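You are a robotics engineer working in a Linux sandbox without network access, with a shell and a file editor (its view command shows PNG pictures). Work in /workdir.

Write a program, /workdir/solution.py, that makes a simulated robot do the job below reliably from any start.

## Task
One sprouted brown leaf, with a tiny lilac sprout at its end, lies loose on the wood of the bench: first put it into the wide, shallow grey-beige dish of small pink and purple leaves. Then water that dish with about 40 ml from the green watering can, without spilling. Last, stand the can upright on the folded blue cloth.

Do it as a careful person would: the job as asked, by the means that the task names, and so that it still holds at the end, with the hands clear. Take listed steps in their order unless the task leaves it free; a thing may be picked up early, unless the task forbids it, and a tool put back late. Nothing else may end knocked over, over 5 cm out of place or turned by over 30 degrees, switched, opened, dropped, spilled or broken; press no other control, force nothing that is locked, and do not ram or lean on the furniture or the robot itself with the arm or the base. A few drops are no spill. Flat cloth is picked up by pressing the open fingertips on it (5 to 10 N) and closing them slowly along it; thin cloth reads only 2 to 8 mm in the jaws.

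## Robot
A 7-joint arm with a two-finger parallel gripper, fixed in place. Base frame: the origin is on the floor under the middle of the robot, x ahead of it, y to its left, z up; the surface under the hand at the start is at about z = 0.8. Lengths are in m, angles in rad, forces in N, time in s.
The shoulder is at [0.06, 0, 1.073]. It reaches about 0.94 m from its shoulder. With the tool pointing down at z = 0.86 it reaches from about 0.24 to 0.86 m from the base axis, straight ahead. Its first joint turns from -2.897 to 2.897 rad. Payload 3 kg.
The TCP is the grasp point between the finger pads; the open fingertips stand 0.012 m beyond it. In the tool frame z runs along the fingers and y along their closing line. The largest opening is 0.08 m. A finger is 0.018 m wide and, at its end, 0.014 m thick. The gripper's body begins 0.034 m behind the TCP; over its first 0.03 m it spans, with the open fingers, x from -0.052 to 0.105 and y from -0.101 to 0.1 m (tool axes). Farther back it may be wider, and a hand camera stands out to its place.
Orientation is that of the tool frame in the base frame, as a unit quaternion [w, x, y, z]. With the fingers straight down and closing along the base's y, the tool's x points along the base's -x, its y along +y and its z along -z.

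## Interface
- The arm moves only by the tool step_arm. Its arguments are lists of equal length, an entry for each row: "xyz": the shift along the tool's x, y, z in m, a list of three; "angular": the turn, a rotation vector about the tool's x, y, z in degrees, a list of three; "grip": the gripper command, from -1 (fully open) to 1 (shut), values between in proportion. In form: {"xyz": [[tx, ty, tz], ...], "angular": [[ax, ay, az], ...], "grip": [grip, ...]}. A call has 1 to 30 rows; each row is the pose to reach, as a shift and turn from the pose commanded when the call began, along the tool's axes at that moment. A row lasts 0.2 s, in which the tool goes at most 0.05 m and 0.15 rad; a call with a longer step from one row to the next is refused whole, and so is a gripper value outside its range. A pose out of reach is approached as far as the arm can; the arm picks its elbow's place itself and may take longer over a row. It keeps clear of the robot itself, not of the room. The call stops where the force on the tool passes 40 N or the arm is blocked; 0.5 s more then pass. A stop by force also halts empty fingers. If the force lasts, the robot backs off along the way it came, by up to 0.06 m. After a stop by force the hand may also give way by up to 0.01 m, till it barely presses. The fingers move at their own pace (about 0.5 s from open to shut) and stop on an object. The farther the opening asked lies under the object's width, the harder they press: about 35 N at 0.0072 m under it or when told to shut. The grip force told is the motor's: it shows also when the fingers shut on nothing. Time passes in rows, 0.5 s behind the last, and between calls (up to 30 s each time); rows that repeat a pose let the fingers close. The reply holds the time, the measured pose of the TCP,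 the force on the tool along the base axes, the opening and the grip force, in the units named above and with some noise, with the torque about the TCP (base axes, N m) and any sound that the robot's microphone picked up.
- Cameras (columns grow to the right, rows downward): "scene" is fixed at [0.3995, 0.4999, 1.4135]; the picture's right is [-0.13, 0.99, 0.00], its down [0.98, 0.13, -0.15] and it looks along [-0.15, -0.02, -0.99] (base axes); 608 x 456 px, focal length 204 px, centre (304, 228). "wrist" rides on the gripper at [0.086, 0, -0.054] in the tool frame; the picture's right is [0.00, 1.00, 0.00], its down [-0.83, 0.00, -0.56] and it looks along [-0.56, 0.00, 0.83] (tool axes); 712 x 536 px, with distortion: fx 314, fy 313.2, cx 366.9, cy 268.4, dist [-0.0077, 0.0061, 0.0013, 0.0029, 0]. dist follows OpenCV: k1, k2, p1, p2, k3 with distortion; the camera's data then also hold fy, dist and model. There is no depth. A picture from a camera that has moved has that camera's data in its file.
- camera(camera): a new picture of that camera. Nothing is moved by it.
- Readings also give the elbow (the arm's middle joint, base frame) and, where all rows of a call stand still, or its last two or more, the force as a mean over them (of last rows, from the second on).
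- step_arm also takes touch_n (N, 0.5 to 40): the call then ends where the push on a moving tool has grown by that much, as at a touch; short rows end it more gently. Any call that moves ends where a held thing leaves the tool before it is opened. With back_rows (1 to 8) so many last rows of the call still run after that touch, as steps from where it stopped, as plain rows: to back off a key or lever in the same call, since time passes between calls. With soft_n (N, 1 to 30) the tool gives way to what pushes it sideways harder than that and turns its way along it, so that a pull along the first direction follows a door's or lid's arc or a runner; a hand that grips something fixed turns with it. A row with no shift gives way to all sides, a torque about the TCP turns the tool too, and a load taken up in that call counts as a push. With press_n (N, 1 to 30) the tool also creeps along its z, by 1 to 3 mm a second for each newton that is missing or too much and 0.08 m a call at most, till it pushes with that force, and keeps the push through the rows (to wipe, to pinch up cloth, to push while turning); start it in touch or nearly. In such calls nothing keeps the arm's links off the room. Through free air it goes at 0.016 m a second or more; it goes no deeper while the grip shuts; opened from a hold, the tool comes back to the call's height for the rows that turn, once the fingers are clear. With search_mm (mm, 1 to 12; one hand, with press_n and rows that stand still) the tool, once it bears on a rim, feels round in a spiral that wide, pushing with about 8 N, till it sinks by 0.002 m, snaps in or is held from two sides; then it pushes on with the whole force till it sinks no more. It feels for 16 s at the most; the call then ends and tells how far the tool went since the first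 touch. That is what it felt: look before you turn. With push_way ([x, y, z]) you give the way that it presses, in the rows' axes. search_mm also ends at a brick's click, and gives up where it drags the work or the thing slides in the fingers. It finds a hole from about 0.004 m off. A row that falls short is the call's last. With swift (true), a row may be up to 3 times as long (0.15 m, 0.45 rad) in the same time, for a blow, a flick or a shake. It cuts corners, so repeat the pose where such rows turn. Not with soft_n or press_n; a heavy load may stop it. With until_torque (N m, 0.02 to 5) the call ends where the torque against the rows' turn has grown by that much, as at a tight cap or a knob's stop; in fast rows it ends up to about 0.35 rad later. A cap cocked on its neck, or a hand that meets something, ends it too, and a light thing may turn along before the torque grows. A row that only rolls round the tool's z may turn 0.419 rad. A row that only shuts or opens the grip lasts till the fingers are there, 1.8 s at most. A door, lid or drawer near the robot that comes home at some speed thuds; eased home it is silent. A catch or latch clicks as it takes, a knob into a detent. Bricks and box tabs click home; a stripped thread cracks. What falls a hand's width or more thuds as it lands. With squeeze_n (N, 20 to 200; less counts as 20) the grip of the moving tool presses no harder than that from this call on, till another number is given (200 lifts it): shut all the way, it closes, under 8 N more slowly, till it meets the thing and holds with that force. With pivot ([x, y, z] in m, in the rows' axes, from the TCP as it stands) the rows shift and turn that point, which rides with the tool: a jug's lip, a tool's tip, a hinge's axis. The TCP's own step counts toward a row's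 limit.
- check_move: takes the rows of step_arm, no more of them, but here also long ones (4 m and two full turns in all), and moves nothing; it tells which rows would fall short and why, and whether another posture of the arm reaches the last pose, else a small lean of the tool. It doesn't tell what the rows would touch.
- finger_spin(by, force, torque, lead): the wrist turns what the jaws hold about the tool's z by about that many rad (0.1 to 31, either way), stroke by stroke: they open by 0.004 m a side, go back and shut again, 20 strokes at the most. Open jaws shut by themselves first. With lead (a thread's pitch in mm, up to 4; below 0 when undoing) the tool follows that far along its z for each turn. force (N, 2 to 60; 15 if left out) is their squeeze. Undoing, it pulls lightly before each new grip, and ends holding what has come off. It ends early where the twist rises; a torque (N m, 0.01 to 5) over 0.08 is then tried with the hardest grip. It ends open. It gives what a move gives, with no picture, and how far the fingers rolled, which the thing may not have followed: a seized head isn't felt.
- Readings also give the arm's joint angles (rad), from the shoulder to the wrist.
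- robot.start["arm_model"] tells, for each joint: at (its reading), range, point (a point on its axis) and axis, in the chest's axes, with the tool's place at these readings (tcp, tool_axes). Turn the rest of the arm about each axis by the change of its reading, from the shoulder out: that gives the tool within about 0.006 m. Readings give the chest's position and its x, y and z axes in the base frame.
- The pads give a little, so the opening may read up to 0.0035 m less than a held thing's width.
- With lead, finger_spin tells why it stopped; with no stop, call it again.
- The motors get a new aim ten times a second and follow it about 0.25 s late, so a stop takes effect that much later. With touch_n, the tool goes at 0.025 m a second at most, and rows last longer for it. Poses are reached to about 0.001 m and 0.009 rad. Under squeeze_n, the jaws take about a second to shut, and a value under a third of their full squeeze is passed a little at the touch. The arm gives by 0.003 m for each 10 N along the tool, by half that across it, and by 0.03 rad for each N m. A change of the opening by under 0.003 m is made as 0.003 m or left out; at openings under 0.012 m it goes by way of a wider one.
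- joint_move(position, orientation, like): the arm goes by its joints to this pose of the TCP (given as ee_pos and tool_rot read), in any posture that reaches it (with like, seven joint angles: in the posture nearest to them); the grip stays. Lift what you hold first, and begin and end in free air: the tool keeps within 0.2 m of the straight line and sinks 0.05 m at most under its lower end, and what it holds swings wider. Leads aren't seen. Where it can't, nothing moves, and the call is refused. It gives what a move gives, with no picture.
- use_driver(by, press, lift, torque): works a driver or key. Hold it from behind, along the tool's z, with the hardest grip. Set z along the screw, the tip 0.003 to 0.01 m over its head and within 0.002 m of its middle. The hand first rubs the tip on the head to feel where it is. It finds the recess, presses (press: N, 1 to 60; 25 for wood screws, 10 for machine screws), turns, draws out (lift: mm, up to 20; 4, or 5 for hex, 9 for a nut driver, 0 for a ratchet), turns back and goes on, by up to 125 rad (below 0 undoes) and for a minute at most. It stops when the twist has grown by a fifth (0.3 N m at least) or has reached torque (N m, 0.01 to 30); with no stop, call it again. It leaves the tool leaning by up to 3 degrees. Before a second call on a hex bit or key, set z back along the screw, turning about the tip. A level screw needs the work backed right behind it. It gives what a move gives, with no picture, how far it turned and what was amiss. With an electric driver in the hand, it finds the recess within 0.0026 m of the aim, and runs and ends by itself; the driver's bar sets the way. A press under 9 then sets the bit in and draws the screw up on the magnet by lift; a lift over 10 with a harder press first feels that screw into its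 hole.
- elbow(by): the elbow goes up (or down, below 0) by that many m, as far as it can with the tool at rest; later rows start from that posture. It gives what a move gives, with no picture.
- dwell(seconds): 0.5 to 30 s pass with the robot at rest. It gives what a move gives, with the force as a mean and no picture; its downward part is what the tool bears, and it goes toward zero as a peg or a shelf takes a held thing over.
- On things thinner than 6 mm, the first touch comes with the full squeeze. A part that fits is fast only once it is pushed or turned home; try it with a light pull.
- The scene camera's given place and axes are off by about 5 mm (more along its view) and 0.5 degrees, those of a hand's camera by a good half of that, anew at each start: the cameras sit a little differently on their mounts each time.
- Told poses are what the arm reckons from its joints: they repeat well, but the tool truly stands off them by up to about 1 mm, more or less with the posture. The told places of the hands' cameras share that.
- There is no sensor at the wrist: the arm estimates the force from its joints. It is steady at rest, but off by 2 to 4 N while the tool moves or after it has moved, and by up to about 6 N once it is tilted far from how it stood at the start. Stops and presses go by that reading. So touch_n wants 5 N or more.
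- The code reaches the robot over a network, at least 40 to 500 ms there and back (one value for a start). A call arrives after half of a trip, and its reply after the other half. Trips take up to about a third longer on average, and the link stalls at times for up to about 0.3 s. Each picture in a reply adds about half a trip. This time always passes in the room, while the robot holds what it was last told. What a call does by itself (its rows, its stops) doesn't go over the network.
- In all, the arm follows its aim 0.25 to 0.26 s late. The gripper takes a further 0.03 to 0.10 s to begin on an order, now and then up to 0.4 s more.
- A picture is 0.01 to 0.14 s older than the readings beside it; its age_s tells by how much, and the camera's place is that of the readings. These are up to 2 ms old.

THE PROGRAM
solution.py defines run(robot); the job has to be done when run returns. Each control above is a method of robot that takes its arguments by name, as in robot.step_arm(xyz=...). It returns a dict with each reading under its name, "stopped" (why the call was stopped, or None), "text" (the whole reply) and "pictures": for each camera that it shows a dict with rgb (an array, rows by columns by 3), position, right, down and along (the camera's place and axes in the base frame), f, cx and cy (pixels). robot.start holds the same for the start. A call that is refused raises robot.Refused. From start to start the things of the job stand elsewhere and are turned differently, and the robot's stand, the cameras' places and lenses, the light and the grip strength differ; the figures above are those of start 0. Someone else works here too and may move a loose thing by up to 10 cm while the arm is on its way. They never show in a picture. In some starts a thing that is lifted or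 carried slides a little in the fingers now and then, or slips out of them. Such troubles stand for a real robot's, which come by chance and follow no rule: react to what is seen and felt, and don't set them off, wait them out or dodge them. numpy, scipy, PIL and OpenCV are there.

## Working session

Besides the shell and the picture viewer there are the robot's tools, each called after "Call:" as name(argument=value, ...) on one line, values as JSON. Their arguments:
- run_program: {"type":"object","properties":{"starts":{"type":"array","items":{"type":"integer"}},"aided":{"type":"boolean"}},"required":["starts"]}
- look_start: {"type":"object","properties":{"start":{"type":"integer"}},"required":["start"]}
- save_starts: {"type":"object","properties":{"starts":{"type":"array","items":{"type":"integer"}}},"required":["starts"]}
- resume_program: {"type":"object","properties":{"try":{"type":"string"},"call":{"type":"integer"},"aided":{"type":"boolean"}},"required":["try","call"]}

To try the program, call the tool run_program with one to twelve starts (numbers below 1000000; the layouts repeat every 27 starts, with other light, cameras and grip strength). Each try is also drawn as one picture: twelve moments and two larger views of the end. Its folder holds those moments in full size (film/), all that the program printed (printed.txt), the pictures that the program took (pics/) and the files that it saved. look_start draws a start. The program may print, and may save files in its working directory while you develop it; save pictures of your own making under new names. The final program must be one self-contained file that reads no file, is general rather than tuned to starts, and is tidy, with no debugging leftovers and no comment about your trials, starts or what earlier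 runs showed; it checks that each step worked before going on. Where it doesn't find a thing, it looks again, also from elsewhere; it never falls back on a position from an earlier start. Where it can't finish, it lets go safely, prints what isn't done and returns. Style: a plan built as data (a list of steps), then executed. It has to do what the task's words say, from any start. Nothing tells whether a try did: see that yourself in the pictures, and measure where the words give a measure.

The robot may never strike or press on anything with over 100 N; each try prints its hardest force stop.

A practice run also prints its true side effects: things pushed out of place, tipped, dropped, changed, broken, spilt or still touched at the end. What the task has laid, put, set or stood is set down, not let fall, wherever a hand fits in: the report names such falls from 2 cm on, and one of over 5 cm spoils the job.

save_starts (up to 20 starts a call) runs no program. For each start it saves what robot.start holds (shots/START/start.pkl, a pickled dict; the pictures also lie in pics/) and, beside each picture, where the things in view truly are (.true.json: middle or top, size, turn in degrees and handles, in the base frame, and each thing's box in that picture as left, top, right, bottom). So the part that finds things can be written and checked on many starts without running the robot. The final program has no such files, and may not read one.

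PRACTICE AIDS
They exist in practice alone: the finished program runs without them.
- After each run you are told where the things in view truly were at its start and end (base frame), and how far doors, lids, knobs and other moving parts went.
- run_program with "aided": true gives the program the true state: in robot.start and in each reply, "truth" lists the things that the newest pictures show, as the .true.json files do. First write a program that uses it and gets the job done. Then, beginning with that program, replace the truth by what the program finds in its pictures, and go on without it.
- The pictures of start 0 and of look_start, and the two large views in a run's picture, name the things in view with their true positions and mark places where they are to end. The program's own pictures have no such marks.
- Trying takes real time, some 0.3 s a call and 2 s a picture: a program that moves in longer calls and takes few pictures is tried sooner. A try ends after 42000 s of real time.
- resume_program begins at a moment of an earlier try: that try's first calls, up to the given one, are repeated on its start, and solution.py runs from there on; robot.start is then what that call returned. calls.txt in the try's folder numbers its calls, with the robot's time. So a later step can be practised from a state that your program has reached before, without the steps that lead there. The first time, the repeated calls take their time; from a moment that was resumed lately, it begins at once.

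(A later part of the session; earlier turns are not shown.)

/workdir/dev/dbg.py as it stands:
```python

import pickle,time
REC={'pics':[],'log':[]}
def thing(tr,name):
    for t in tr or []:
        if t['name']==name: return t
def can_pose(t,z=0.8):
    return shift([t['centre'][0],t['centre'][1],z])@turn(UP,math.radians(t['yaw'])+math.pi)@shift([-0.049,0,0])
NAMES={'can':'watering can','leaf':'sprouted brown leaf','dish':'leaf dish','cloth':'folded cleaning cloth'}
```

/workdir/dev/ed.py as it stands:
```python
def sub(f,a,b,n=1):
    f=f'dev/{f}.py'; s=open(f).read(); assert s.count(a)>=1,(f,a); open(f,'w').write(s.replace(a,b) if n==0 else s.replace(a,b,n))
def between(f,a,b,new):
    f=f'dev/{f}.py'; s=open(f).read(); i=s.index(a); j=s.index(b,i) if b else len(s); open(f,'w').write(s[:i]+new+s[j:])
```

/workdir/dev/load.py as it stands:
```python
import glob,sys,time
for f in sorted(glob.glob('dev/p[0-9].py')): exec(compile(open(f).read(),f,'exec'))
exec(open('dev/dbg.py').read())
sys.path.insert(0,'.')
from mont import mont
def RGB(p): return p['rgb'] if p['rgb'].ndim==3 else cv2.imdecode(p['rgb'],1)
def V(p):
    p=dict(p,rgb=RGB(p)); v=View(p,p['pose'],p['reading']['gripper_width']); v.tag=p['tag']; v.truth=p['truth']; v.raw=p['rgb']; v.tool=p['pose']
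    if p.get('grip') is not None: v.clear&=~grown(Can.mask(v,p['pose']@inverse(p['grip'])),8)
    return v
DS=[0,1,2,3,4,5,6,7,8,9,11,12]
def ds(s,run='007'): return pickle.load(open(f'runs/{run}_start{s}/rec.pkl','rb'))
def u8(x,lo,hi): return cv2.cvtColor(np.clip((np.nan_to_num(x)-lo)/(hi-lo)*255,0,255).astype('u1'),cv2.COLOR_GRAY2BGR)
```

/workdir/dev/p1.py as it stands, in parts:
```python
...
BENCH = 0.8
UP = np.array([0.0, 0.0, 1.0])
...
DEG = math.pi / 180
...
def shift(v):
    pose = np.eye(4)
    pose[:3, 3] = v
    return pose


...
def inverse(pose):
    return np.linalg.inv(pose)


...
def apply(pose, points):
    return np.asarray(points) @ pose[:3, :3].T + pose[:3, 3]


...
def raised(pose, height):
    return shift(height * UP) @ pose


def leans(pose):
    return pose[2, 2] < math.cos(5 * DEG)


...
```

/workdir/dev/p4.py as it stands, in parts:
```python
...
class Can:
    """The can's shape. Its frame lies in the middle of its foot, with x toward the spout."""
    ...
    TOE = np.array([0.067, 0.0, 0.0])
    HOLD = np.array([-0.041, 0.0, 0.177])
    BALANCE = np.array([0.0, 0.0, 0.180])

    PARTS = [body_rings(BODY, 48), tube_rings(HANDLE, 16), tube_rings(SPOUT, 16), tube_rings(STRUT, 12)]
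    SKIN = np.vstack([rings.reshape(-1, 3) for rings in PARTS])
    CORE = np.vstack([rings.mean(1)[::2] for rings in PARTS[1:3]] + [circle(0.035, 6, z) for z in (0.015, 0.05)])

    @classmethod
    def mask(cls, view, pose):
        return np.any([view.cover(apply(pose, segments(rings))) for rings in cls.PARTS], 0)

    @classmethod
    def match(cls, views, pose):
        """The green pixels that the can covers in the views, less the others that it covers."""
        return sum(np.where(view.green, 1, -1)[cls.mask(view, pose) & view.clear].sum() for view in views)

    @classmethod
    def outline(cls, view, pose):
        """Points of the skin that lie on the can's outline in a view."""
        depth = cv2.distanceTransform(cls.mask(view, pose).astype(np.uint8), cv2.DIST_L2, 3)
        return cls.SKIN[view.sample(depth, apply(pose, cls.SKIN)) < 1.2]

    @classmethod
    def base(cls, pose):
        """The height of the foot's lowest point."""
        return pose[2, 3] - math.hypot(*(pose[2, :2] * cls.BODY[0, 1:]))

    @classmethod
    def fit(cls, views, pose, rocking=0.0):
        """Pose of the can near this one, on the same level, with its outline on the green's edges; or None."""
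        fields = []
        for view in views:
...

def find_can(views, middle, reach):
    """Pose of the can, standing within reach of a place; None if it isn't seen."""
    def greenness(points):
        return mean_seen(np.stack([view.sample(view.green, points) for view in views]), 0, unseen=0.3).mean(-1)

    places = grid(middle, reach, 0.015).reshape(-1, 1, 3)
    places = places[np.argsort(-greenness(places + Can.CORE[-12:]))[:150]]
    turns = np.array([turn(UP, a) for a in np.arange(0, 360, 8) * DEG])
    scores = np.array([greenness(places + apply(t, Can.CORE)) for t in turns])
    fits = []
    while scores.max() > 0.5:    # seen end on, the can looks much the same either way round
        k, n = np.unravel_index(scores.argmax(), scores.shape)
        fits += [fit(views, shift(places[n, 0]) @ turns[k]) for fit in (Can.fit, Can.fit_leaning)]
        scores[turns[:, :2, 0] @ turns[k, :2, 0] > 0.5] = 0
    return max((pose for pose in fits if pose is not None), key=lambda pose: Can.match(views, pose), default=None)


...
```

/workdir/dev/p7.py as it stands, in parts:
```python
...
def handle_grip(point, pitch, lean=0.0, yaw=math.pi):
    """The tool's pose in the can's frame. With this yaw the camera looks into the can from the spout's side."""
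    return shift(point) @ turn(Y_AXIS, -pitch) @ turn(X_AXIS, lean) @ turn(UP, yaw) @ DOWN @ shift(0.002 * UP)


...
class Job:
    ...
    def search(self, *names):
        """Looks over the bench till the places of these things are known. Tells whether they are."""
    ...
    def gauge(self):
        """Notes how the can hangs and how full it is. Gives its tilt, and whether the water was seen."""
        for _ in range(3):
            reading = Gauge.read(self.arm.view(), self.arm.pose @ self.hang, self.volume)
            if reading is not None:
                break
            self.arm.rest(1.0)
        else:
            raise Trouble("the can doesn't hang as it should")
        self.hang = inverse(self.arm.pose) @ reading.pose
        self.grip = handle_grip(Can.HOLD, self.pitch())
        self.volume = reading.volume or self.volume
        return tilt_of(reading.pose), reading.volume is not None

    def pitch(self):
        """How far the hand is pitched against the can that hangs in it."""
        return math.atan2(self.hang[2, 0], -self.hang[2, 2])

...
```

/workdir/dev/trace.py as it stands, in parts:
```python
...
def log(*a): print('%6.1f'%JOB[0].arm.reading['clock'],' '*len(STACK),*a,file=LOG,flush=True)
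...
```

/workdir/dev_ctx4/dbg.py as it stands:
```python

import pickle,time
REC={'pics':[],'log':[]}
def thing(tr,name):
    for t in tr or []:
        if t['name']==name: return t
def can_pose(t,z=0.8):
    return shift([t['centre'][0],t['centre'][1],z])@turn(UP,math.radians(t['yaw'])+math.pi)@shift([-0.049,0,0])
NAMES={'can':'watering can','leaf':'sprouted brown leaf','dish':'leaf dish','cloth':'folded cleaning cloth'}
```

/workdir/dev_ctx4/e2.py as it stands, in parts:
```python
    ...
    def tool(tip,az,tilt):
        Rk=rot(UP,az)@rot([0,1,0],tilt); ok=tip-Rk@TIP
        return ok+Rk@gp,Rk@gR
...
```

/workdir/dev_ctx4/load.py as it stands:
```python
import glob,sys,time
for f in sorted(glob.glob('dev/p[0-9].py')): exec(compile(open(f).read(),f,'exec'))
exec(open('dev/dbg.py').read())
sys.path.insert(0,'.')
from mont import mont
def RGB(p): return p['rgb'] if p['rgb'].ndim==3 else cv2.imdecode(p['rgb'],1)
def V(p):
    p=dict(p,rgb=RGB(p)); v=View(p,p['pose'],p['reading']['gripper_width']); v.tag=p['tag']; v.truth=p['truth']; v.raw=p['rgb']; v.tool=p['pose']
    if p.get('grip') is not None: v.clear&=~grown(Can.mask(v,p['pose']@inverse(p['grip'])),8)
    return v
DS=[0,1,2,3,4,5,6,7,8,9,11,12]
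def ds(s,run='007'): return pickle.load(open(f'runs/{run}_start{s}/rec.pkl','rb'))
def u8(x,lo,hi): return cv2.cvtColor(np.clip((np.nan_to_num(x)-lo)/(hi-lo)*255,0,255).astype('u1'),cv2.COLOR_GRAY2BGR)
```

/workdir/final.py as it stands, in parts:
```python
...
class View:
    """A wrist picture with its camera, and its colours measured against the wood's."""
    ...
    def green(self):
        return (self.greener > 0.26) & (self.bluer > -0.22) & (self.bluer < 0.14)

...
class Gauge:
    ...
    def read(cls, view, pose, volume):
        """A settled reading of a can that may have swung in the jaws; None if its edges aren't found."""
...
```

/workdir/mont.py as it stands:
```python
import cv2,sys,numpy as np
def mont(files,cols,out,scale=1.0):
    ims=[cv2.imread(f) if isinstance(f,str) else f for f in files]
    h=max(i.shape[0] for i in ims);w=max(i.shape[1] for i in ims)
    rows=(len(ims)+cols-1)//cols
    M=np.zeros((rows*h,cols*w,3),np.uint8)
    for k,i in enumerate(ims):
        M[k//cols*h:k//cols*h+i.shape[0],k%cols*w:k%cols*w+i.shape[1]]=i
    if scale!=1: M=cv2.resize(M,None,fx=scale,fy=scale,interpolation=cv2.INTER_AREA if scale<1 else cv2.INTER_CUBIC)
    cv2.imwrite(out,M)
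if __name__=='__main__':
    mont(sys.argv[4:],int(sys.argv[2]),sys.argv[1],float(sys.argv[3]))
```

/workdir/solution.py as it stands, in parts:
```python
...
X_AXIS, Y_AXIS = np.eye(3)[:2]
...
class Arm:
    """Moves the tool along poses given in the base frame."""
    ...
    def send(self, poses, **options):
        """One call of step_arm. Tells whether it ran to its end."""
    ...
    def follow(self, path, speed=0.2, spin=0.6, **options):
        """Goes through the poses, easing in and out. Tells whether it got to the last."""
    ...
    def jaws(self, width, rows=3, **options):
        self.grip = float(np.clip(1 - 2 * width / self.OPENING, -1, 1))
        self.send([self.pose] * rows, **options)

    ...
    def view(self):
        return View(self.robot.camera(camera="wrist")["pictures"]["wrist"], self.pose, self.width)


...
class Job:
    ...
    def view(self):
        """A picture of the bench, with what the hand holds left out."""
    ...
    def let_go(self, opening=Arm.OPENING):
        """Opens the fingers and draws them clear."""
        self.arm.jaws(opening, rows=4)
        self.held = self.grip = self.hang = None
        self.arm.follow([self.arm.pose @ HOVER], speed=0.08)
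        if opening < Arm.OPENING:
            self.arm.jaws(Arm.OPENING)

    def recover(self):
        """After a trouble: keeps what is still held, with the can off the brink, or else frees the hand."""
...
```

```bash
cd /workdir && python - <<'EOF'
import glob,re
for f in sorted(glob.glob('runs/02[6-9]_start*/log.txt')+glob.glob('runs/03*_start*/log.txt')):
    out=[];last=None;hit=False
    for l in open(f):
        t=l.split()[0]
        m=re.search(r'pitch (-?[\d.]+) off \[\s*(\S+)\s+(\S+)\s+(\S+?)\s*\]',l)
        if m:
            z=float(m[4]);p=float(m[1])
            if last is None or abs(z-last[0])>=3 or abs(p-last[1])>3: out.append(f'{t}:z{z:.0f},p{p:.0f}'); hit|=last is not None; last=(z,p)
        if 'squeeze_n' in l: out.append(f'|{t} '+('POUR' if "200" in l.split('}')[0] else 'CARRY')); last=None
        if "can isn't in the fingers" in l: out.append(f'{t}:LOST'); hit=True
        if '> pour' in l: out.append(f'({t} pour)')
        if '> set_down' in l: out.append(f'({t} set)')
    if hit: print(f[5:-8],' '.join(out))
EOF
awk '$1>=45 && $1<=135' runs/037_start7/log.txt | grep "send\|travel\|!!\|> " | cut -c1-200 | head -50
```

```text
026_start13 |86.2 POUR 88.9:z1,p14 93.9:z3,p22 110.8:z6,p27 (148.4 set) |183.6 POUR 186.2:z4,p15 340.0:z8,p15 (340.0 set) 344.7:z10,p20
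026_start16 |56.6 POUR 59.0:z-3,p15 63.6:z5,p31 70.9:z11,p51 75.2:z9,p46 79.0:z9,p40 82.9:z11,p32 84.7:LOST |121.0 POUR 123.3:z-3,p15 127.5:z4,p31 (156.7 set) |188.2 POUR 190.6:z-3,p15 275.9:z-1,p22 (275.9 set)
026_start26 |64.7 POUR 67.3:z3,p19 72.6:z3,p35 80.2:z4,p39 (108.2 set) (123.2 set) (136.6 set) (149.9 set) (163.4 set) (176.9 set)
027_start26 |58.0 POUR 61.9:z4,p32 (88.5 set) |128.8 POUR 132.6:z5,p31 (159.0 set) |198.8 POUR 202.6:z4,p21 (240.7 pour) (302.0 set) 328.1:z3,p25
028_start16 |19.9 POUR 24.5:z-4,p16 29.4:z-0,p15 96.2:z5,p15 (96.2 set)
028_start8 |24.6 CARRY (26.8 set) |55.1 POUR 59.6:z-2,p15 63.5:z2,p15 (124.2 set) 136.6:z7,p14
029_start108 |55.9 CARRY 58.2:LOST |101.3 CARRY 102.9:LOST |134.2 CARRY (136.4 set) |165.2 POUR 169.8:z6,p16 (203.3 pour) (258.4 set)
029_start109 |50.7 CARRY (53.1 set) |83.1 POUR 87.8:z1,p16 98.4:z5,p15 (115.7 pour) 170.0:z11,p16 (170.0 set)
029_start112 |60.1 CARRY (62.6 set) 66.0:LOST |88.9 POUR 94.5:z-4,p15 (138.6 pour) 194.4:z0,p13 (194.4 set)
029_start113 |48.2 CARRY (50.4 set) |81.7 POUR 86.3:z-4,p15 (112.2 pour) (184.2 set) 197.4:z2,p14
029_start118 |58.0 POUR 63.1:z6,p15 (104.9 pour) 186.0:z15,p14 (186.0 set)
032_start131 |56.3 POUR 60.9:z-3,p16 (89.3 pour) (142.3 set) 150.8:z-0,p16
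032_start133 |54.4 POUR 59.2:z2,p16 74.4:z3,p20 (88.4 pour) (151.8 set)
033_start11 |104.2 POUR 108.8:z0,p16 114.7:LOST |134.5 POUR 139.1:z1,p19 (178.8 pour) (226.5 set)
033_start13 |111.7 POUR 117.0:z3,p18 124.7:LOST |151.1 POUR 156.1:z3,p18 (194.9 pour) (255.5 set)
035_start24 |28.3 CARRY (30.7 set) |60.8 POUR 65.4:z-4,p16 (107.7 set) |150.7 POUR 155.3:z-5,p15 158.1:LOST
037_start1 |55.4 CARRY (57.8 set) |89.5 POUR 94.3:z1,p15 99.2:z4,p14 (128.4 pour) (182.6 set) 193.3:z8,p14 (204.6 set) 211.9:z15,p15
037_start11 |54.6 POUR 59.2:z0,p16 (99.6 pour) 158.9:z3,p14 (164.6 set) |203.4 POUR 203.4:LOST |263.1 CARRY (265.3 set) |298.5 POUR 303.3:z1,p19 (307.9 set)
037_start7 |68.0 CARRY (70.7 set) 73.8:LOST |96.9 POUR 99.7:LOST |125.1 POUR 130.4:z-1,p22 (174.7 pour) 257.1:z5,p21 (257.1 set) 278.3:z8,p19 (278.3 set) 286.9:z14,p18
  45.1   travel [84. 72. 26. 84. -0. -6.] route 0 cost 0.17 len 0.17 q [ 1.13  0.55  0.46  1.41 -0.26  1.15  0.14] 
  45.1  > take_can
  45.1   > look_at can
  50.1    travel [49. 72. 36. 49.  0. -6.] route 0 cost 0.40 len 0.40 q [ 0.69  0.52  0.24  1.15 -0.13  1.39  0.06] 
  50.1   > move_can
  50.1    > look_at can
  52.9     travel [49. 72. 36. 49.  0. -6.] route 0 cost 0.00 len 0.00 q [ 0.69  0.51  0.24  1.17 -0.12  1.38  0.06] 
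  52.9    > take can
  58.7     travel [ 52.  80.  25. -26.  10.  -0.] route 0 cost 0.30 len 0.30 q [ 0.86  0.8   0.06  0.96 -0.01  1.2   1.36] 
  63.7     send True {'touch_n': 12} z 0.9773 aim 0.9780 w 0.08 0.0 F [-0.6, -0.6, 0.7]  
  68.0     send True {'squeeze_n': 20} z 0.9776 aim 0.9773 w 0.0165 18.6 F [0.3, -1.8, 0.5]  
  70.7    > park_can
  70.7     > set_down
  73.8       send False {} z 1.0149 aim 1.0080 w 0.0 8.4 F [0.5, -1.6, 1.5] stopped in row 6: the held thing left the tool; the commanded pose is now the measured one 
  73.8       !! travel the can isn't in the fingers
  73.8  > recover
  73.8   > let_go
  78.7  > check_water
  78.7   !! check_water the dish hasn't got its water
  78.7  > take_can
  78.7   > look_at can
  83.1    travel [54. 66. 36. 54. -0. -6.] route 0 cost 0.31 len 0.31 q [ 0.72  0.25  0.25  1.54 -0.07  1.25  0.04] 
  83.1   > take can
  89.3    travel [ 58.  77.  25. 150.  -0.  19.] route 0 cost 0.39 len 0.39 q [ 0.95  0.88  0.32  0.84 -0.58  1.5  -1.4 ] 
  94.4    send True {'touch_n': 12} z 0.9754 aim 0.9751 w 0.08 0.1 F [0.7, -0.9, 0.5]  
  96.9    send True {'squeeze_n': 200} z 0.9754 aim 0.9754 w 0.016 33.0 F [0.1, 0.2, 1.4]  
  99.7    send False {} z 1.0038 aim 1.0091 w 0.0 25.7 F [0.3, -1.1, 0.3] stopped in row 11: the held thing left the tool; the commanded pose is now the measured one 
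  99.7    !! take the can isn't in the fingers
  99.7  > recover
  99.7   > let_go
 104.6  > check_water
 104.6   !! check_water the dish hasn't got its water
 104.6  > take_can
 104.6   > look_at can
 110.3    travel [52. 68. 36. 52. -0. -6.] route 3 cost 0.52 len 0.52 q [ 0.7   0.33  0.27  1.43 -0.1   1.29  0.05] 
 110.3   > take can
 117.7    travel [ 60.  77.  24. 152.  -0.  22.] route 3 cost 0.57 len 0.57 q [ 0.96  0.88  0.38  0.87 -0.67  1.51 -1.36] 
 122.6    send True {'touch_n': 12} z 0.9758 aim 0.9751 w 0.08 0.0 F [-0.9, -0.3, 0.4]  
 125.1    send True {'squeeze_n': 200} z 0.9756 aim 0.9758 w 0.016 33.5 F [-0.9, 0.0, 0.5]  
 128.8   > let_hang
 132.5  > bring_can_to_dish
 132.5   > look_at dish
```

```bash
cd /workdir && cat > /tmp/e.py <<'EOF'
exec(open('dev/ed.py').read())
between('p4','''    @classmethod
    def fit_leaning''','def find_can','''    @classmethod
    def fit_leaning(cls, views, pose):
        """The same for a can on the bench that has come to lean on something; None if it doesn't lean."""
        pose = raised(pose, BENCH - cls.base(pose))
        for _ in range(4):
            pose = cls.fit(views, pose, rocking=0.08)
            if pose is None:
                return None
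        return pose if leans(pose) else None

    @classmethod
    def best_fit(cls, views, guesses):
        fits = [fit(views, pose) for pose in guesses for fit in (cls.fit, cls.fit_leaning)]
        return max((pose for pose in fits if pose is not None), key=lambda pose: cls.match(views, pose), default=None)


''')
sub('p4','''    fits = []
''','''    guesses = []
''')
sub('p4','''        fits += [fit(views, shift(places[n, 0]) @ turns[k]) for fit in (Can.fit, Can.fit_leaning)]
''','''        guesses.append(shift(places[n, 0]) @ turns[k])
''')
sub('p4','''    return max((pose for pose in fits if pose is not None), key=lambda pose: Can.match(views, pose), default=None)
''','''    return Can.best_fit(views, guesses)
''')
sub('p7','''        self.grip = handle_grip(Can.HOLD, self.pitch())
''','''        self.grip = handle_grip(apply(inverse(self.hang), -BITE * UP) * [1, 0, 1], self.pitch())
''')
sub('p7','''DOWN @ shift(0.002 * UP)''','''DOWN @ shift(BITE * UP)''')
sub('p7','''HOVER = ''','''BITE = 0.002        # how far the pads' middle goes past the handle's
HOVER = ''')
sub('p7','''"""Notes how the can hangs and how full it is. Gives''','''"""Notes how the can hangs, as it may slide, and how full it is. Gives''')
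EOF
python /tmp/e.py
cat > dev/t30.py <<'EOF'
exec(open('dev/load.py').read())
np.set_printoptions(precision=3,suppress=True)
from multiprocessing import Pool
def work(f):
    out=[]
    for p in pickle.load(open(f,'rb'))['pics']:
        tag=p['tag']
        if p['rgb'] is None or 'can' not in p['places']: continue
        pl=p['places']['can']
        if p.get('grip') is not None:
            if p['n']%10==0: out.append(('held',0,0,View(dict(p,rgb=RGB(p)),p['pose'],0.016).green.mean(),0,f,p['n']))
            continue
        if 'can' not in tag or not tag.endswith(('look_at','sight')): continue
        v=V(p); t=time.time()
        P=Can.best_fit([v],[pl]) if tag.endswith('sight') else find_can([v],pl[:3,3],0.16); t=time.time()-t
        R=Can.fit([v],pl)
        for _ in range(4): R=None if R is None else Can.fit([v],R,0.08)
        out.append((tag[-5:]+'C'*('check' in tag),0 if P is None else 1+leans(P),0 if R is None else math.acos(R[2,2])/DEG,v.green.mean(),t,f,p['n']))
    return out
with Pool(2) as Q: R=sum(Q.map(work,sorted(glob.glob('runs/029_start*/rec.pkl')+glob.glob('runs/032_start*/rec.pkl'))),[])
for k in sorted({r[0] for r in R}):
    r=[x for x in R if x[0]==k]; print(k,len(r),'none/upright/leaning',np.bincount([x[1] for x in r],minlength=3),'rock',np.percentile([x[2] for x in r],[50,90,100]),'green',np.percentile([x[3] for x in r],[0,50,100]),'time %.1f'%max(x[4] for x in r))
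print([(x[0],x[5][5:17],x[6],round(x[2])) for x in R if x[1]==2])
for r in work('runs/037_start11/rec.pkl')+work('runs/037_start5/rec.pkl'):
    if r[0]!='held': print(r[6],r[0],r[1],'%.1f %.3f'%r[2:4],end=' | ')
EOF
time python dev/t30.py
```

```text
held 82 none/upright/leaning [82  0  0] rock [0. 0. 0.] green [0.081 0.094 0.141] time 0.0
ok_at 42 none/upright/leaning [ 0 42  0] rock [0.624 1.73  9.756] green [0.029 0.04  0.051] time 1.6
ok_atC 24 none/upright/leaning [ 0 24  0] rock [1.089 1.625 2.332] green [0.028 0.035 0.044] time 1.3
sight 40 none/upright/leaning [ 0 35  5] rock [1.055 5.297 7.429] green [0.042 0.047 0.109] time 0.5
[('sight', '029_start114', 6, 7), ('sight', '029_start115', 9, 7), ('sight', '029_start119', 7, 5), ('sight', '032_start126', 6, 7), ('sight', '032_start128', 7, 6)]
6 ok_at 1 1.3 0.043 | 7 sight 1 0.2 0.048 | 57 ok_atC 2 4.0 0.044 | 58 ok_at 2 6.2 0.050 | 59 sight 2 10.9 0.055 | 60 sight 2 11.1 0.055 | 61 ok_atC 2 0.0 0.166 | 62 ok_at 0 0.0 0.170 | 63 ok_at 0 0.0 0.132 | 64 ok_at 2 0.0 0.145 | 65 ok_at 2 0.0 0.168 | 66 sight 0 0.0 0.049 | 67 ok_at 1 0.0 0.047 | 68 sight 1 1.5 0.050 | 69 ok_at 1 2.5 0.042 | 70 sight 1 1.1 0.045 | 76 ok_atC 1 1.8 0.042 | 5 ok_at 1 0.7 0.032 | 6 ok_at 1 0.8 0.032 | 7 sight 1 0.2 0.072 | 8 ok_at 1 1.1 0.038 | 9 sight 1 0.7 0.054 | 57 ok_atC 2 11.4 0.047 | 58 ok_at 2 12.0 0.052 | 59 ok_at 2 11.8 0.053 | 60 sight 2 11.5 0.062 | 61 ok_at 1 0.7 0.050 | 62 sight 1 2.1 0.045 | 68 ok_atC 1 0.6 0.041 | 
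real	1m26.150s
user	2m16.973s
sys	0m0.661s
```

```bash
cd /workdir && cat > /tmp/e.py <<'EOF'
exec(open('dev/ed.py').read())
between('p7','''    def let_go(self''','''    def recover(''','''    def let_go(self, opening=Arm.OPENING):
        """Opens the fingers and draws them clear."""
        self.arm.jaws(opening, rows=4)
        low = self.arm.pose
        before = self.arm.view() if self.held == "can" else None
        self.held = self.grip = self.hang = None
        self.arm.follow([low @ HOVER], speed=0.08)
        if before is not None:
            self.unhook(before, self.arm.view())
        if opening < Arm.OPENING:
            self.arm.jaws(Arm.OPENING)

    def unhook(self, before, after):
        """If the can has risen with the hand, it hangs on a finger: lowers it and draws that finger out."""
        if after.green.mean() > max(before.green.mean(), 0.08):
            side = np.sign(np.nonzero(after.green)[1].mean() - after.centre[0])
            self.arm.follow([before.tool], speed=0.03, touch_n=12)
            aside = self.arm.pose @ shift(0.025 * side * Y_AXIS)
            self.arm.follow([aside, aside @ HOVER], speed=0.03)

''')
EOF
python /tmp/e.py; awk '$2>=196 && $2<=213' runs/037_start11/calls.txt
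cat > dev/x_hook.py <<'EOF'

class Kinematics:
    def __init__(self,start): self.shoulder=np.array([0.06,0,1.073])
def run(robot):
    job=Job(robot); view=Arm.view
    def v(self):
        r=view(self); print('green %.3f'%r.green.mean(),np.round(r.tool[:3,3],3),self.reading['ft_force']); return r
    Arm.view=v
    job.held='can'; job.let_go(); job.arm.view()
    job.arm.follow([raised(job.arm.pose,0.1)],speed=0.08); job.arm.view()
EOF
cat dev/p[0-9].py dev/x_hook.py > solution.py
```

```text
146 196.4 s step_arm
147 196.6 s camera
148 198.0 s step_arm
149 198.1 s camera
150 202.2 s step_arm
151 203.4 s step_arm
152 205.3 s step_arm
153 207.7 s step_arm
154 212.1 s step_arm
155 212.2 s camera
```

Call:
resume_program(try="037_start11", call=151)

```text
start 11: the program ran to its end; ended at 211 s after 7 calls; force stops 0; side effects: watering can is still touched; picture: runs/038_start11/film.png
truly, at the start (base frame, m): sprouted brown leaf middle [0.471, 0.193, 0.809], turned -118.0 degrees; leaf dish middle [0.775, 0.206, 0.819], turned -90.0 degrees; watering can middle [0.575, -0.204, 0.894], turned -86.0 degrees; folded cleaning cloth middle [0.304, 0.36, 0.81], turned 78.0 degrees; jade cutting middle [0.746, -0.15, 0.897], turned -90.0 degrees; clay pot with the jade middle [0.746, -0.15, 0.847], turned -90.0 degrees; tub of potting mix middle [0.53, -0.56, 0.831], turned -90.0 degrees
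truly, at the end (base frame, m): sprouted brown leaf middle [0.779, 0.214, 0.829], turned 158.0 degrees; leaf dish middle [0.775, 0.206, 0.819], turned -90.0 degrees; watering can middle [0.475, 0.36, 1.058], turned 142.0 degrees; folded cleaning cloth middle [0.304, 0.36, 0.81], turned 78.0 degrees; callused leaf middle [0.517, 0.461, 0.809], turned -90.0 degrees; callused leaf middle [0.546, 0.453, 0.81], turned -90.0 degrees; callused leaf middle [0.516, 0.511, 0.809], turned -90.0 degrees; wide clay saucer middle [0.545, 0.49, 0.811], turned -90.0 degrees; callused leaf middle [0.574, 0.466, 0.808], turned -90.0 degrees; callused leaf middle [0.546, 0.53, 0.81], turned -90.0 degrees; sprouted long green leaf middle [0.722, 0.476, 0.874], turned -90.0 degrees; sprouted yellowed leaf middle [0.719, 0.499, 0.874], turned -90.0 degrees; bare long green leaf middle [0.71, 0.52, 0.873], turned -90.0 degrees; bare long green leaf middle [0.735, 0.452, 0.873], turned -90.0 degrees
green 0.130 [0.409 0.356 0.975] [2.0, -0.4, -0.3]
green 0.118 [0.397 0.372 1.046] [1.4, -1.4, -3.4]
green 0.116 [0.397 0.372 1.046] [1.4, -1.4, -3.4]
green 0.128 [0.397 0.373 1.146] [0.1, -0.8, -5.5]
```

```bash
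cd /workdir && python - <<'EOF'
exec(open('dev/ed.py').read())
sub('p7','max(before.green.mean(), 0.08)','max(0.75 * before.green.mean(), 0.07)')
sub('p7','''"""If the can has risen with the hand, it hangs on a finger: lowers it and draws that finger out."""''','''"""A can that looks hardly smaller from above hangs on a finger: lowers it and draws that finger out."""''')
EOF
cat dev/p[0-9].py dev/x_hook.py > solution.py
```

```text
(no output)
```

Call:
resume_program(try="037_start11", call=151)

```text
start 11: the program ran to its end; ended at 220 s after 9 calls; force stops 0; side effects: watering can is still touched; picture: runs/039_start11/film.png
truly, at the start (base frame, m): sprouted brown leaf middle [0.471, 0.193, 0.809], turned -118.0 degrees; leaf dish middle [0.775, 0.206, 0.819], turned -90.0 degrees; watering can middle [0.575, -0.204, 0.894], turned -86.0 degrees; folded cleaning cloth middle [0.304, 0.36, 0.81], turned 78.0 degrees; jade cutting middle [0.746, -0.15, 0.897], turned -90.0 degrees; clay pot with the jade middle [0.746, -0.15, 0.847], turned -90.0 degrees; tub of potting mix middle [0.53, -0.56, 0.831], turned -90.0 degrees
truly, at the end (base frame, m): sprouted brown leaf middle [0.779, 0.214, 0.829], turned 158.0 degrees; leaf dish middle [0.775, 0.206, 0.819], turned -90.0 degrees; watering can middle [0.493, 0.376, 1.068], turned 142.0 degrees; folded cleaning cloth middle [0.304, 0.36, 0.81], turned 78.0 degrees; callused leaf middle [0.518, 0.461, 0.809], turned -90.0 degrees; callused leaf middle [0.547, 0.453, 0.81], turned -90.0 degrees; callused leaf middle [0.517, 0.511, 0.809], turned -90.0 degrees; wide clay saucer middle [0.546, 0.49, 0.811], turned -90.0 degrees; callused leaf middle [0.575, 0.466, 0.808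], turned -90.0 degrees; callused leaf middle [0.547, 0.53, 0.81], turned -90.0 degrees; sprouted long green leaf middle [0.722, 0.476, 0.874], turned -90.0 degrees; sprouted yellowed leaf middle [0.719, 0.499, 0.874], turned -90.0 degrees; bare long green leaf middle [0.71, 0.52, 0.873], turned -90.0 degrees; bare long green leaf middle [0.735, 0.452, 0.873], turned -90.0 degrees; sprouted long green leaf middle [0.718, 0.538, 0.875], turned -90.0 degrees; sprouted yellowed leaf middle [0.76, 0.452, 0.874], turned -90.0 degrees
green 0.137 [0.409 0.356 0.975] [2.0, -0.4, -0.3]
green 0.124 [0.397 0.373 1.046] [1.8, -1.2, -3.7]
green 0.139 [0.418 0.387 1.047] [0.8, 0.0, -3.3]
green 0.133 [0.418 0.386 1.148] [0.1, -2.4, -3.5]
```

```bash
cd /workdir && ls runs/039_start11/pics | tail -8; python - <<'EOF'
import cv2,glob,sys
sys.path.insert(0,'.')
from mont import mont
f=sorted(glob.glob('runs/039_start11/pics/*_wrist.png'))[-4:]
mont([cv2.imread(x) for x in f],2,'v/a.png',0.8)
EOF
```

```text
182_wrist.json
182_wrist.png
184_wrist.json
184_wrist.png
188_wrist.json
188_wrist.png
190_wrist.json
190_wrist.png
```

View /workdir/v/a.png

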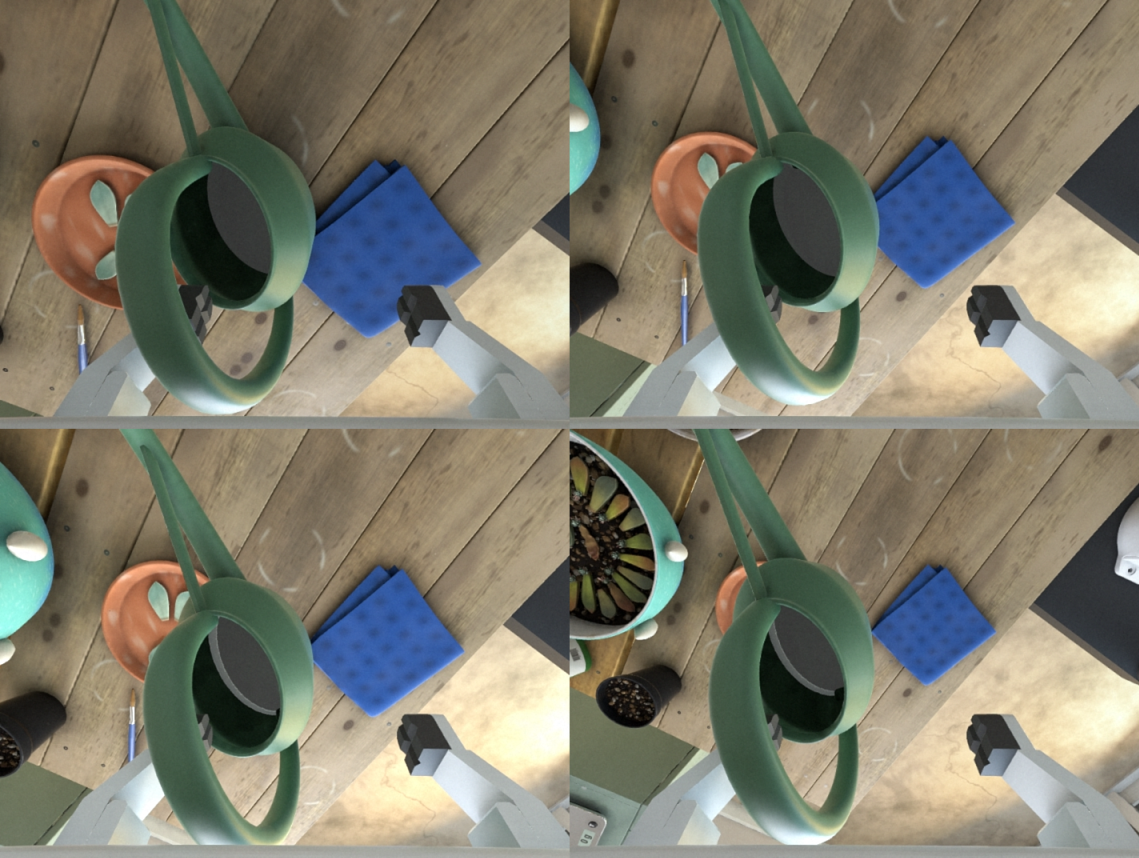

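```bash
cd /workdir && python - <<'EOF'
exec(open('dev/ed.py').read())
sub('p7','''            self.arm.follow([before.tool], speed=0.03, touch_n=12)
            aside = self.arm.pose @ shift(0.025 * side * Y_AXIS)
            self.arm.follow([aside, aside @ HOVER], speed=0.03)
''','''            self.arm.follow([raised(before.tool, -0.04)], speed=0.02, touch_n=8)
            low = raised(self.arm.pose, 0.004)
            aside = low @ shift(0.025 * side * Y_AXIS)
            self.arm.follow([low, aside, aside @ HOVER @ shift(-0.03 * UP)], speed=0.03)
''')
s=open('dev/x_hook.py').read()
s=s.replace("    Arm.view=v\n","""    Arm.view=v; send=Arm.send
    def s_(self,p,**k):
        r=send(self,p,**k); print(r,np.round(self.pose[:3,3],3),self.reading['ft_force'],(self.reading['stopped'] or '')[:50]); view(self); return r
    Arm.send=s_
""")
open('dev/x_hook.py','w').write(s)
EOF
cat dev/p[0-9].py dev/x_hook.py > solution.py
```

```text
(no output)
```

Call:
resume_program(try="037_start11", call=151)

```text
start 11: the program ran to its end; ended at 226 s after 16 calls; force stops 0; side effects: watering can is still touched; picture: runs/040_start11/film.png
truly, at the start (base frame, m): sprouted brown leaf middle [0.471, 0.193, 0.809], turned -118.0 degrees; leaf dish middle [0.775, 0.206, 0.819], turned -90.0 degrees; watering can middle [0.575, -0.204, 0.894], turned -86.0 degrees; folded cleaning cloth middle [0.304, 0.36, 0.81], turned 78.0 degrees; jade cutting middle [0.746, -0.15, 0.897], turned -90.0 degrees; clay pot with the jade middle [0.746, -0.15, 0.847], turned -90.0 degrees; tub of potting mix middle [0.53, -0.56, 0.831], turned -90.0 degrees
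truly, at the end (base frame, m): sprouted brown leaf middle [0.779, 0.214, 0.829], turned 158.0 degrees; leaf dish middle [0.775, 0.206, 0.819], turned -90.0 degrees; watering can middle [0.482, 0.381, 1.1], turned 139.0 degrees; folded cleaning cloth middle [0.304, 0.36, 0.81], turned 78.0 degrees; callused leaf middle [0.518, 0.461, 0.809], turned -90.0 degrees; callused leaf middle [0.547, 0.453, 0.81], turned -90.0 degrees; callused leaf middle [0.516, 0.511, 0.809], turned -90.0 degrees; wide clay saucer middle [0.546, 0.49, 0.811], turned -90.0 degrees; callused leaf middle [0.575, 0.466, 0.808], turned -90.0 degrees; callused leaf middle [0.547, 0.53, 0.81], turned -90.0 degrees; sprouted long green leaf middle [0.722, 0.476, 0.874], turned -90.0 degrees; sprouted yellowed leaf middle [0.719, 0.499, 0.874], turned -90.0 degrees; bare long green leaf middle [0.71, 0.52, 0.873], turned -90.0 degrees; bare long green leaf middle [0.735, 0.452, 0.873], turned -90.0 degrees
True [0.409 0.356 0.975] [2.0, -0.4, -0.3] 
green 0.138 [0.409 0.356 0.975] [2.0, -0.4, -0.3]
True [0.397 0.373 1.046] [1.7, -1.5, -3.6] 
green 0.120 [0.397 0.373 1.046] [1.7, -1.5, -3.6]
True [0.404 0.364 0.991] [1.1, -0.8, -3.3] 
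False [0.406 0.362 0.97 ] [2.6, -0.1, -0.9] stopped in row 10: the force on the tool changed b
True [0.409 0.399 1.074] [1.9, -0.9, -4.0] 
green 0.146 [0.409 0.399 1.074] [1.9, -0.9, -4.0]
True [0.409 0.399 1.174] [0.4, -1.8, -4.7] 
green 0.125 [0.409 0.399 1.174] [0.4, -1.8, -4.7]
```

```bash
cd /workdir && python - <<'EOF'
import cv2,glob,sys
sys.path.insert(0,'.')
from mont import mont
f=sorted(glob.glob('runs/040_start11/pics/*_wrist.png'))[-10:]
mont([cv2.imread(f[k]) for k in (1,4,5,6)]+[cv2.resize(cv2.imread('runs/040_start11/film.png')[600:,:640],(712,536))],3,'v/a.png',0.6)
EOF
```

```text
(no output)
```

View /workdir/v/a.png

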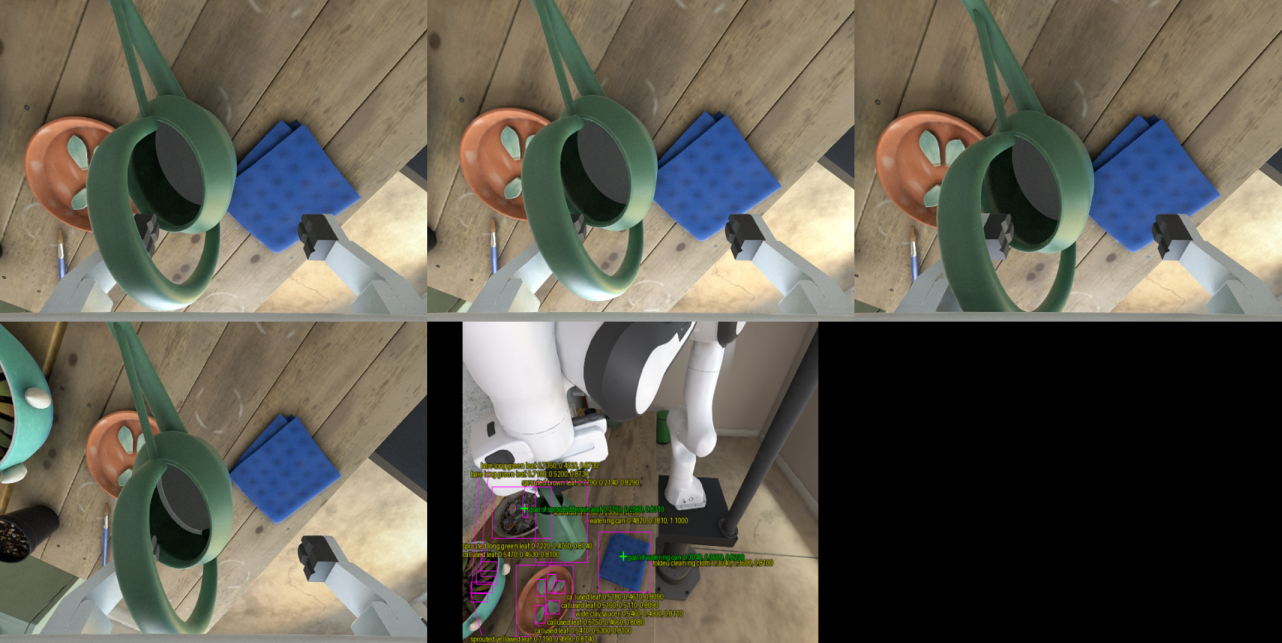

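```bash
cd /workdir && cat > dev/x_hook2.py <<'EOF'

class Kinematics:
    def __init__(self,start): self.shoulder=np.array([0.06,0,1.073])
def run(robot):
    arm=Arm(robot); arm.jaws(0.08,rows=4); low=arm.pose
    def go(P,**k):
        r=arm.follow([P],**k); print(r,np.round(arm.pose[:3,3],3),arm.reading['ft_force'],'%.3f'%arm.view().green.mean())
    go(low@HOVER,speed=0.08)
    go(raised(low,-0.04),speed=0.02,touch_n=8); low=raised(arm.pose,0.002)
    for d in (0.015,0.03,0.045,0.06): go(low@shift([0,-d,0]),speed=0.03)
    for h in (0.02,0.04,0.1): go(arm.pose@shift([0,0,-0.02 if h<0.1 else -0.06]),speed=0.03)
EOF
cat dev/p[0-9].py dev/x_hook2.py > solution.py
```

```text
(no output)
```

Call:
resume_program(try="037_start11", call=151)

```text
start 11: the program ran to its end; ended at 233 s after 20 calls; force stops 0; side effects: none; picture: runs/041_start11/film.png
truly, at the start (base frame, m): sprouted brown leaf middle [0.471, 0.193, 0.809], turned -118.0 degrees; leaf dish middle [0.775, 0.206, 0.819], turned -90.0 degrees; watering can middle [0.575, -0.204, 0.894], turned -86.0 degrees; folded cleaning cloth middle [0.304, 0.36, 0.81], turned 78.0 degrees; jade cutting middle [0.746, -0.15, 0.897], turned -90.0 degrees; clay pot with the jade middle [0.746, -0.15, 0.847], turned -90.0 degrees; tub of potting mix middle [0.53, -0.56, 0.831], turned -90.0 degrees
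truly, at the end (base frame, m): watering can middle [0.498, 0.349, 0.894], turned 141.0 degrees; folded cleaning cloth middle [0.304, 0.36, 0.81], turned 78.0 degrees; callused leaf middle [0.517, 0.461, 0.809], turned -90.0 degrees; callused leaf middle [0.546, 0.453, 0.81], turned -90.0 degrees; callused leaf middle [0.516, 0.511, 0.809], turned -90.0 degrees; wide clay saucer middle [0.545, 0.49, 0.811], turned -90.0 degrees; callused leaf middle [0.574, 0.466, 0.808], turned -90.0 degrees; callused leaf middle [0.546, 0.53, 0.81], turned -90.0 degrees; sprouted long green leaf middle [0.722, 0.476, 0.874], turned -90.0 degrees; bare long green leaf middle [0.71, 0.52, 0.873], turned -90.0 degrees; sprouted yellowed leaf middle [0.719, 0.499, 0.874], turned -90.0 degrees; bare long green leaf middle [0.735, 0.452, 0.873], turned -90.0 degrees; sprouted long green leaf middle [0.718, 0.538, 0.875], turned -90.0 degrees; sprouted shrivelled leaf middle [0.726, 0.558, 0.873], turned -89.0 degrees; sprouted yellowed leaf middle [0.76, 0.452, 0.874], turned -90.0 degrees; bare long green leaf middle [0.736, 0.579, 0.873], turned -90.0 degrees
True [0.397 0.373 1.047] [1.3, -1.4, -3.3] 0.122
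False [0.406 0.361 0.964] [1.5, -0.4, -1.4] 0.166
True [0.418 0.368 0.967] [1.1, -0.8, -0.1] 0.161
True [0.432 0.378 0.967] [0.2, -2.0, 0.2] 0.138
True [0.444 0.385 0.967] [1.1, -1.4, -0.1] 0.122
True [0.456 0.395 0.968] [0.8, -2.4, -0.8] 0.113
True [0.453 0.399 0.987] [1.2, -1.5, -1.0] 0.089
True [0.45  0.404 1.006] [0.0, -1.8, -1.3] 0.082
True [0.44  0.417 1.064] [-0.9, -0.9, -1.6] 0.063
```

```bash
cd /workdir && python - <<'EOF'
import cv2,glob,sys
sys.path.insert(0,'.')
from mont import mont
f=sorted(glob.glob('runs/041_start11/pics/*_wrist.png'))[-8:]
mont([cv2.imread(x) for x in f],4,'v/a.png',0.45)
EOF
```

```text
(no output)
```

View /workdir/v/a.png

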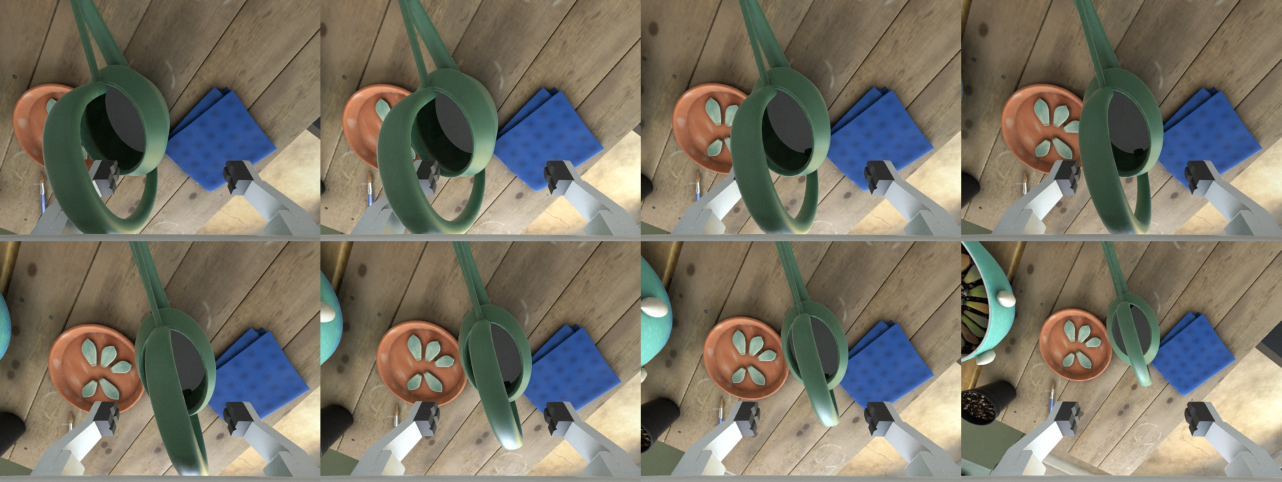

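```bash
cd /workdir && python - <<'EOF'
exec(open('dev/ed.py').read())
between('p7','''            side = np.sign(np.nonzero''','''    def recover(''','''            side = (np.nonzero(after.green)[1].mean() - after.centre[0]) / after.focal[0]
            self.arm.follow([raised(before.tool, -0.04)], speed=0.02, touch_n=8)
            low = raised(self.arm.pose, 0.003)
            aside = low @ shift(np.clip(0.25 * side, -0.055, 0.055) * Y_AXIS)
            self.arm.follow([low, aside, aside @ HOVER @ shift(-0.02 * UP)], speed=0.03)

''')
EOF
cat dev/p[0-9].py dev/x_hook.py > solution.py
```

```text
(no output)
```

Call:
resume_program(try="037_start11", call=151)

```text
start 11: the program ran to its end; ended at 228 s after 18 calls; force stops 0; side effects: watering can is still touched; watering can does not stay where it was left; picture: runs/042_start11/film.png
truly, at the start (base frame, m): sprouted brown leaf middle [0.471, 0.193, 0.809], turned -118.0 degrees; leaf dish middle [0.775, 0.206, 0.819], turned -90.0 degrees; watering can middle [0.575, -0.204, 0.894], turned -86.0 degrees; folded cleaning cloth middle [0.304, 0.36, 0.81], turned 78.0 degrees; jade cutting middle [0.746, -0.15, 0.897], turned -90.0 degrees; clay pot with the jade middle [0.746, -0.15, 0.847], turned -90.0 degrees; tub of potting mix middle [0.53, -0.56, 0.831], turned -90.0 degrees
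truly, at the end (base frame, m): leaf dish middle [0.775, 0.206, 0.819], turned -90.0 degrees; watering can middle [0.509, 0.401, 1.089], turned 135.0 degrees; folded cleaning cloth middle [0.304, 0.36, 0.81], turned 78.0 degrees; callused leaf middle [0.519, 0.461, 0.809], turned -90.0 degrees; callused leaf middle [0.548, 0.454, 0.81], turned -90.0 degrees; callused leaf middle [0.517, 0.512, 0.809], turned -90.0 degrees; wide clay saucer middle [0.547, 0.491, 0.811], turned -90.0 degrees; callused leaf middle [0.576, 0.467, 0.808], turned -90.0 degrees; callused leaf middle [0.547, 0.531, 0.81], turned -90.0 degrees; sprouted long green leaf middle [0.722, 0.476, 0.874], turned -90.0 degrees; sprouted yellowed leaf middle [0.719, 0.499, 0.874], turned -90.0 degrees; bare long green leaf middle [0.71, 0.52, 0.873], turned -90.0 degrees; bare long green leaf middle [0.735, 0.452, 0.873], turned -90.0 degrees; sprouted long green leaf middle [0.718, 0.538, 0.875], turned -90.0 degrees; sprouted shrivelled leaf middle [0.726, 0.558, 0.873], turned -89.0 degrees; sprouted yellowed leaf middle [0.76, 0.452, 0.874], turned -90.0 degrees
True [0.409 0.356 0.975] [2.0, -0.4, -0.3] 
green 0.138 [0.409 0.356 0.975] [2.0, -0.4, -0.3]
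True [0.397 0.373 1.046] [1.7, -1.5, -3.6] 
green 0.120 [0.397 0.373 1.046] [1.7, -1.5, -3.6]
True [0.404 0.364 0.991] [1.1, -0.8, -3.3] 
False [0.406 0.362 0.97 ] [2.6, -0.1, -0.9] stopped in row 10: the force on the tool changed b
True [0.448 0.395 0.991] [0.4, -2.7, -3.8] 
True [0.436 0.414 1.065] [1.2, -2.0, -4.4] 
green 0.149 [0.436 0.414 1.065] [1.2, -2.0, -4.4]
True [0.436 0.413 1.165] [0.7, -1.4, -5.0] 
green 0.117 [0.436 0.413 1.165] [0.7, -1.4, -5.0]
```

```bash
cd /workdir && python - <<'EOF'
exec(open('dev/ed.py').read())
sub('p7','speed=0.02, touch_n=8)\n            low = raised(self.arm.pose, 0.003)','speed=0.02, touch_n=16)\n            low = raised(self.arm.pose, 0.004)')
EOF
cat dev/p[0-9].py dev/x_hook.py > solution.py
```

```text
(no output)
```

Call:
resume_program(try="037_start11", call=151)

```text
start 11: the program ran to its end; ended at 229 s after 18 calls; force stops 0; side effects: none; picture: runs/043_start11/film.png
truly, at the start (base frame, m): sprouted brown leaf middle [0.471, 0.193, 0.809], turned -118.0 degrees; leaf dish middle [0.775, 0.206, 0.819], turned -90.0 degrees; watering can middle [0.575, -0.204, 0.894], turned -86.0 degrees; folded cleaning cloth middle [0.304, 0.36, 0.81], turned 78.0 degrees; jade cutting middle [0.746, -0.15, 0.897], turned -90.0 degrees; clay pot with the jade middle [0.746, -0.15, 0.847], turned -90.0 degrees; tub of potting mix middle [0.53, -0.56, 0.831], turned -90.0 degrees
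truly, at the end (base frame, m): sprouted brown leaf middle [0.779, 0.214, 0.829], turned 158.0 degrees; leaf dish middle [0.775, 0.206, 0.819], turned -90.0 degrees; watering can middle [0.485, 0.35, 0.894], turned 137.0 degrees; folded cleaning cloth middle [0.303, 0.36, 0.81], turned 78.0 degrees; callused leaf middle [0.517, 0.461, 0.809], turned -90.0 degrees; callused leaf middle [0.546, 0.453, 0.81], turned -90.0 degrees; callused leaf middle [0.516, 0.511, 0.809], turned -90.0 degrees; wide clay saucer middle [0.545, 0.49, 0.811], turned -90.0 degrees; callused leaf middle [0.574, 0.466, 0.808], turned -90.0 degrees; callused leaf middle [0.546, 0.53, 0.81], turned -90.0 degrees; sprouted long green leaf middle [0.722, 0.476, 0.874], turned -90.0 degrees; sprouted yellowed leaf middle [0.719, 0.499, 0.874], turned -90.0 degrees; bare long green leaf middle [0.71, 0.52, 0.873], turned -90.0 degrees; bare long green leaf middle [0.735, 0.452, 0.873], turned -90.0 degrees; sprouted long green leaf middle [0.718, 0.538, 0.875], turned -90.0 degrees; sprouted shrivelled leaf middle [0.726, 0.558, 0.873], turned -89.0 degrees
True [0.409 0.356 0.975] [2.0, -0.4, -0.3] 
green 0.138 [0.409 0.356 0.975] [2.0, -0.4, -0.3]
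True [0.397 0.373 1.046] [1.9, -1.6, -3.1] 
green 0.119 [0.397 0.373 1.046] [1.9, -1.6, -3.1]
True [0.404 0.365 0.991] [1.1, -0.5, -3.3] 
False [0.406 0.361 0.961] [-0.7, 0.6, 7.2] stopped in row 14: the force on the tool changed b
True [0.449 0.394 0.981] [0.2, -1.9, 0.6] 
True [0.436 0.412 1.058] [0.7, -2.3, -2.3] 
green 0.067 [0.436 0.412 1.058] [0.7, -2.3, -2.3]
True [0.436 0.412 1.158] [-0.5, -1.5, -1.1] 
green 0.036 [0.436 0.412 1.158] [-0.5, -1.5, -1.1]
```

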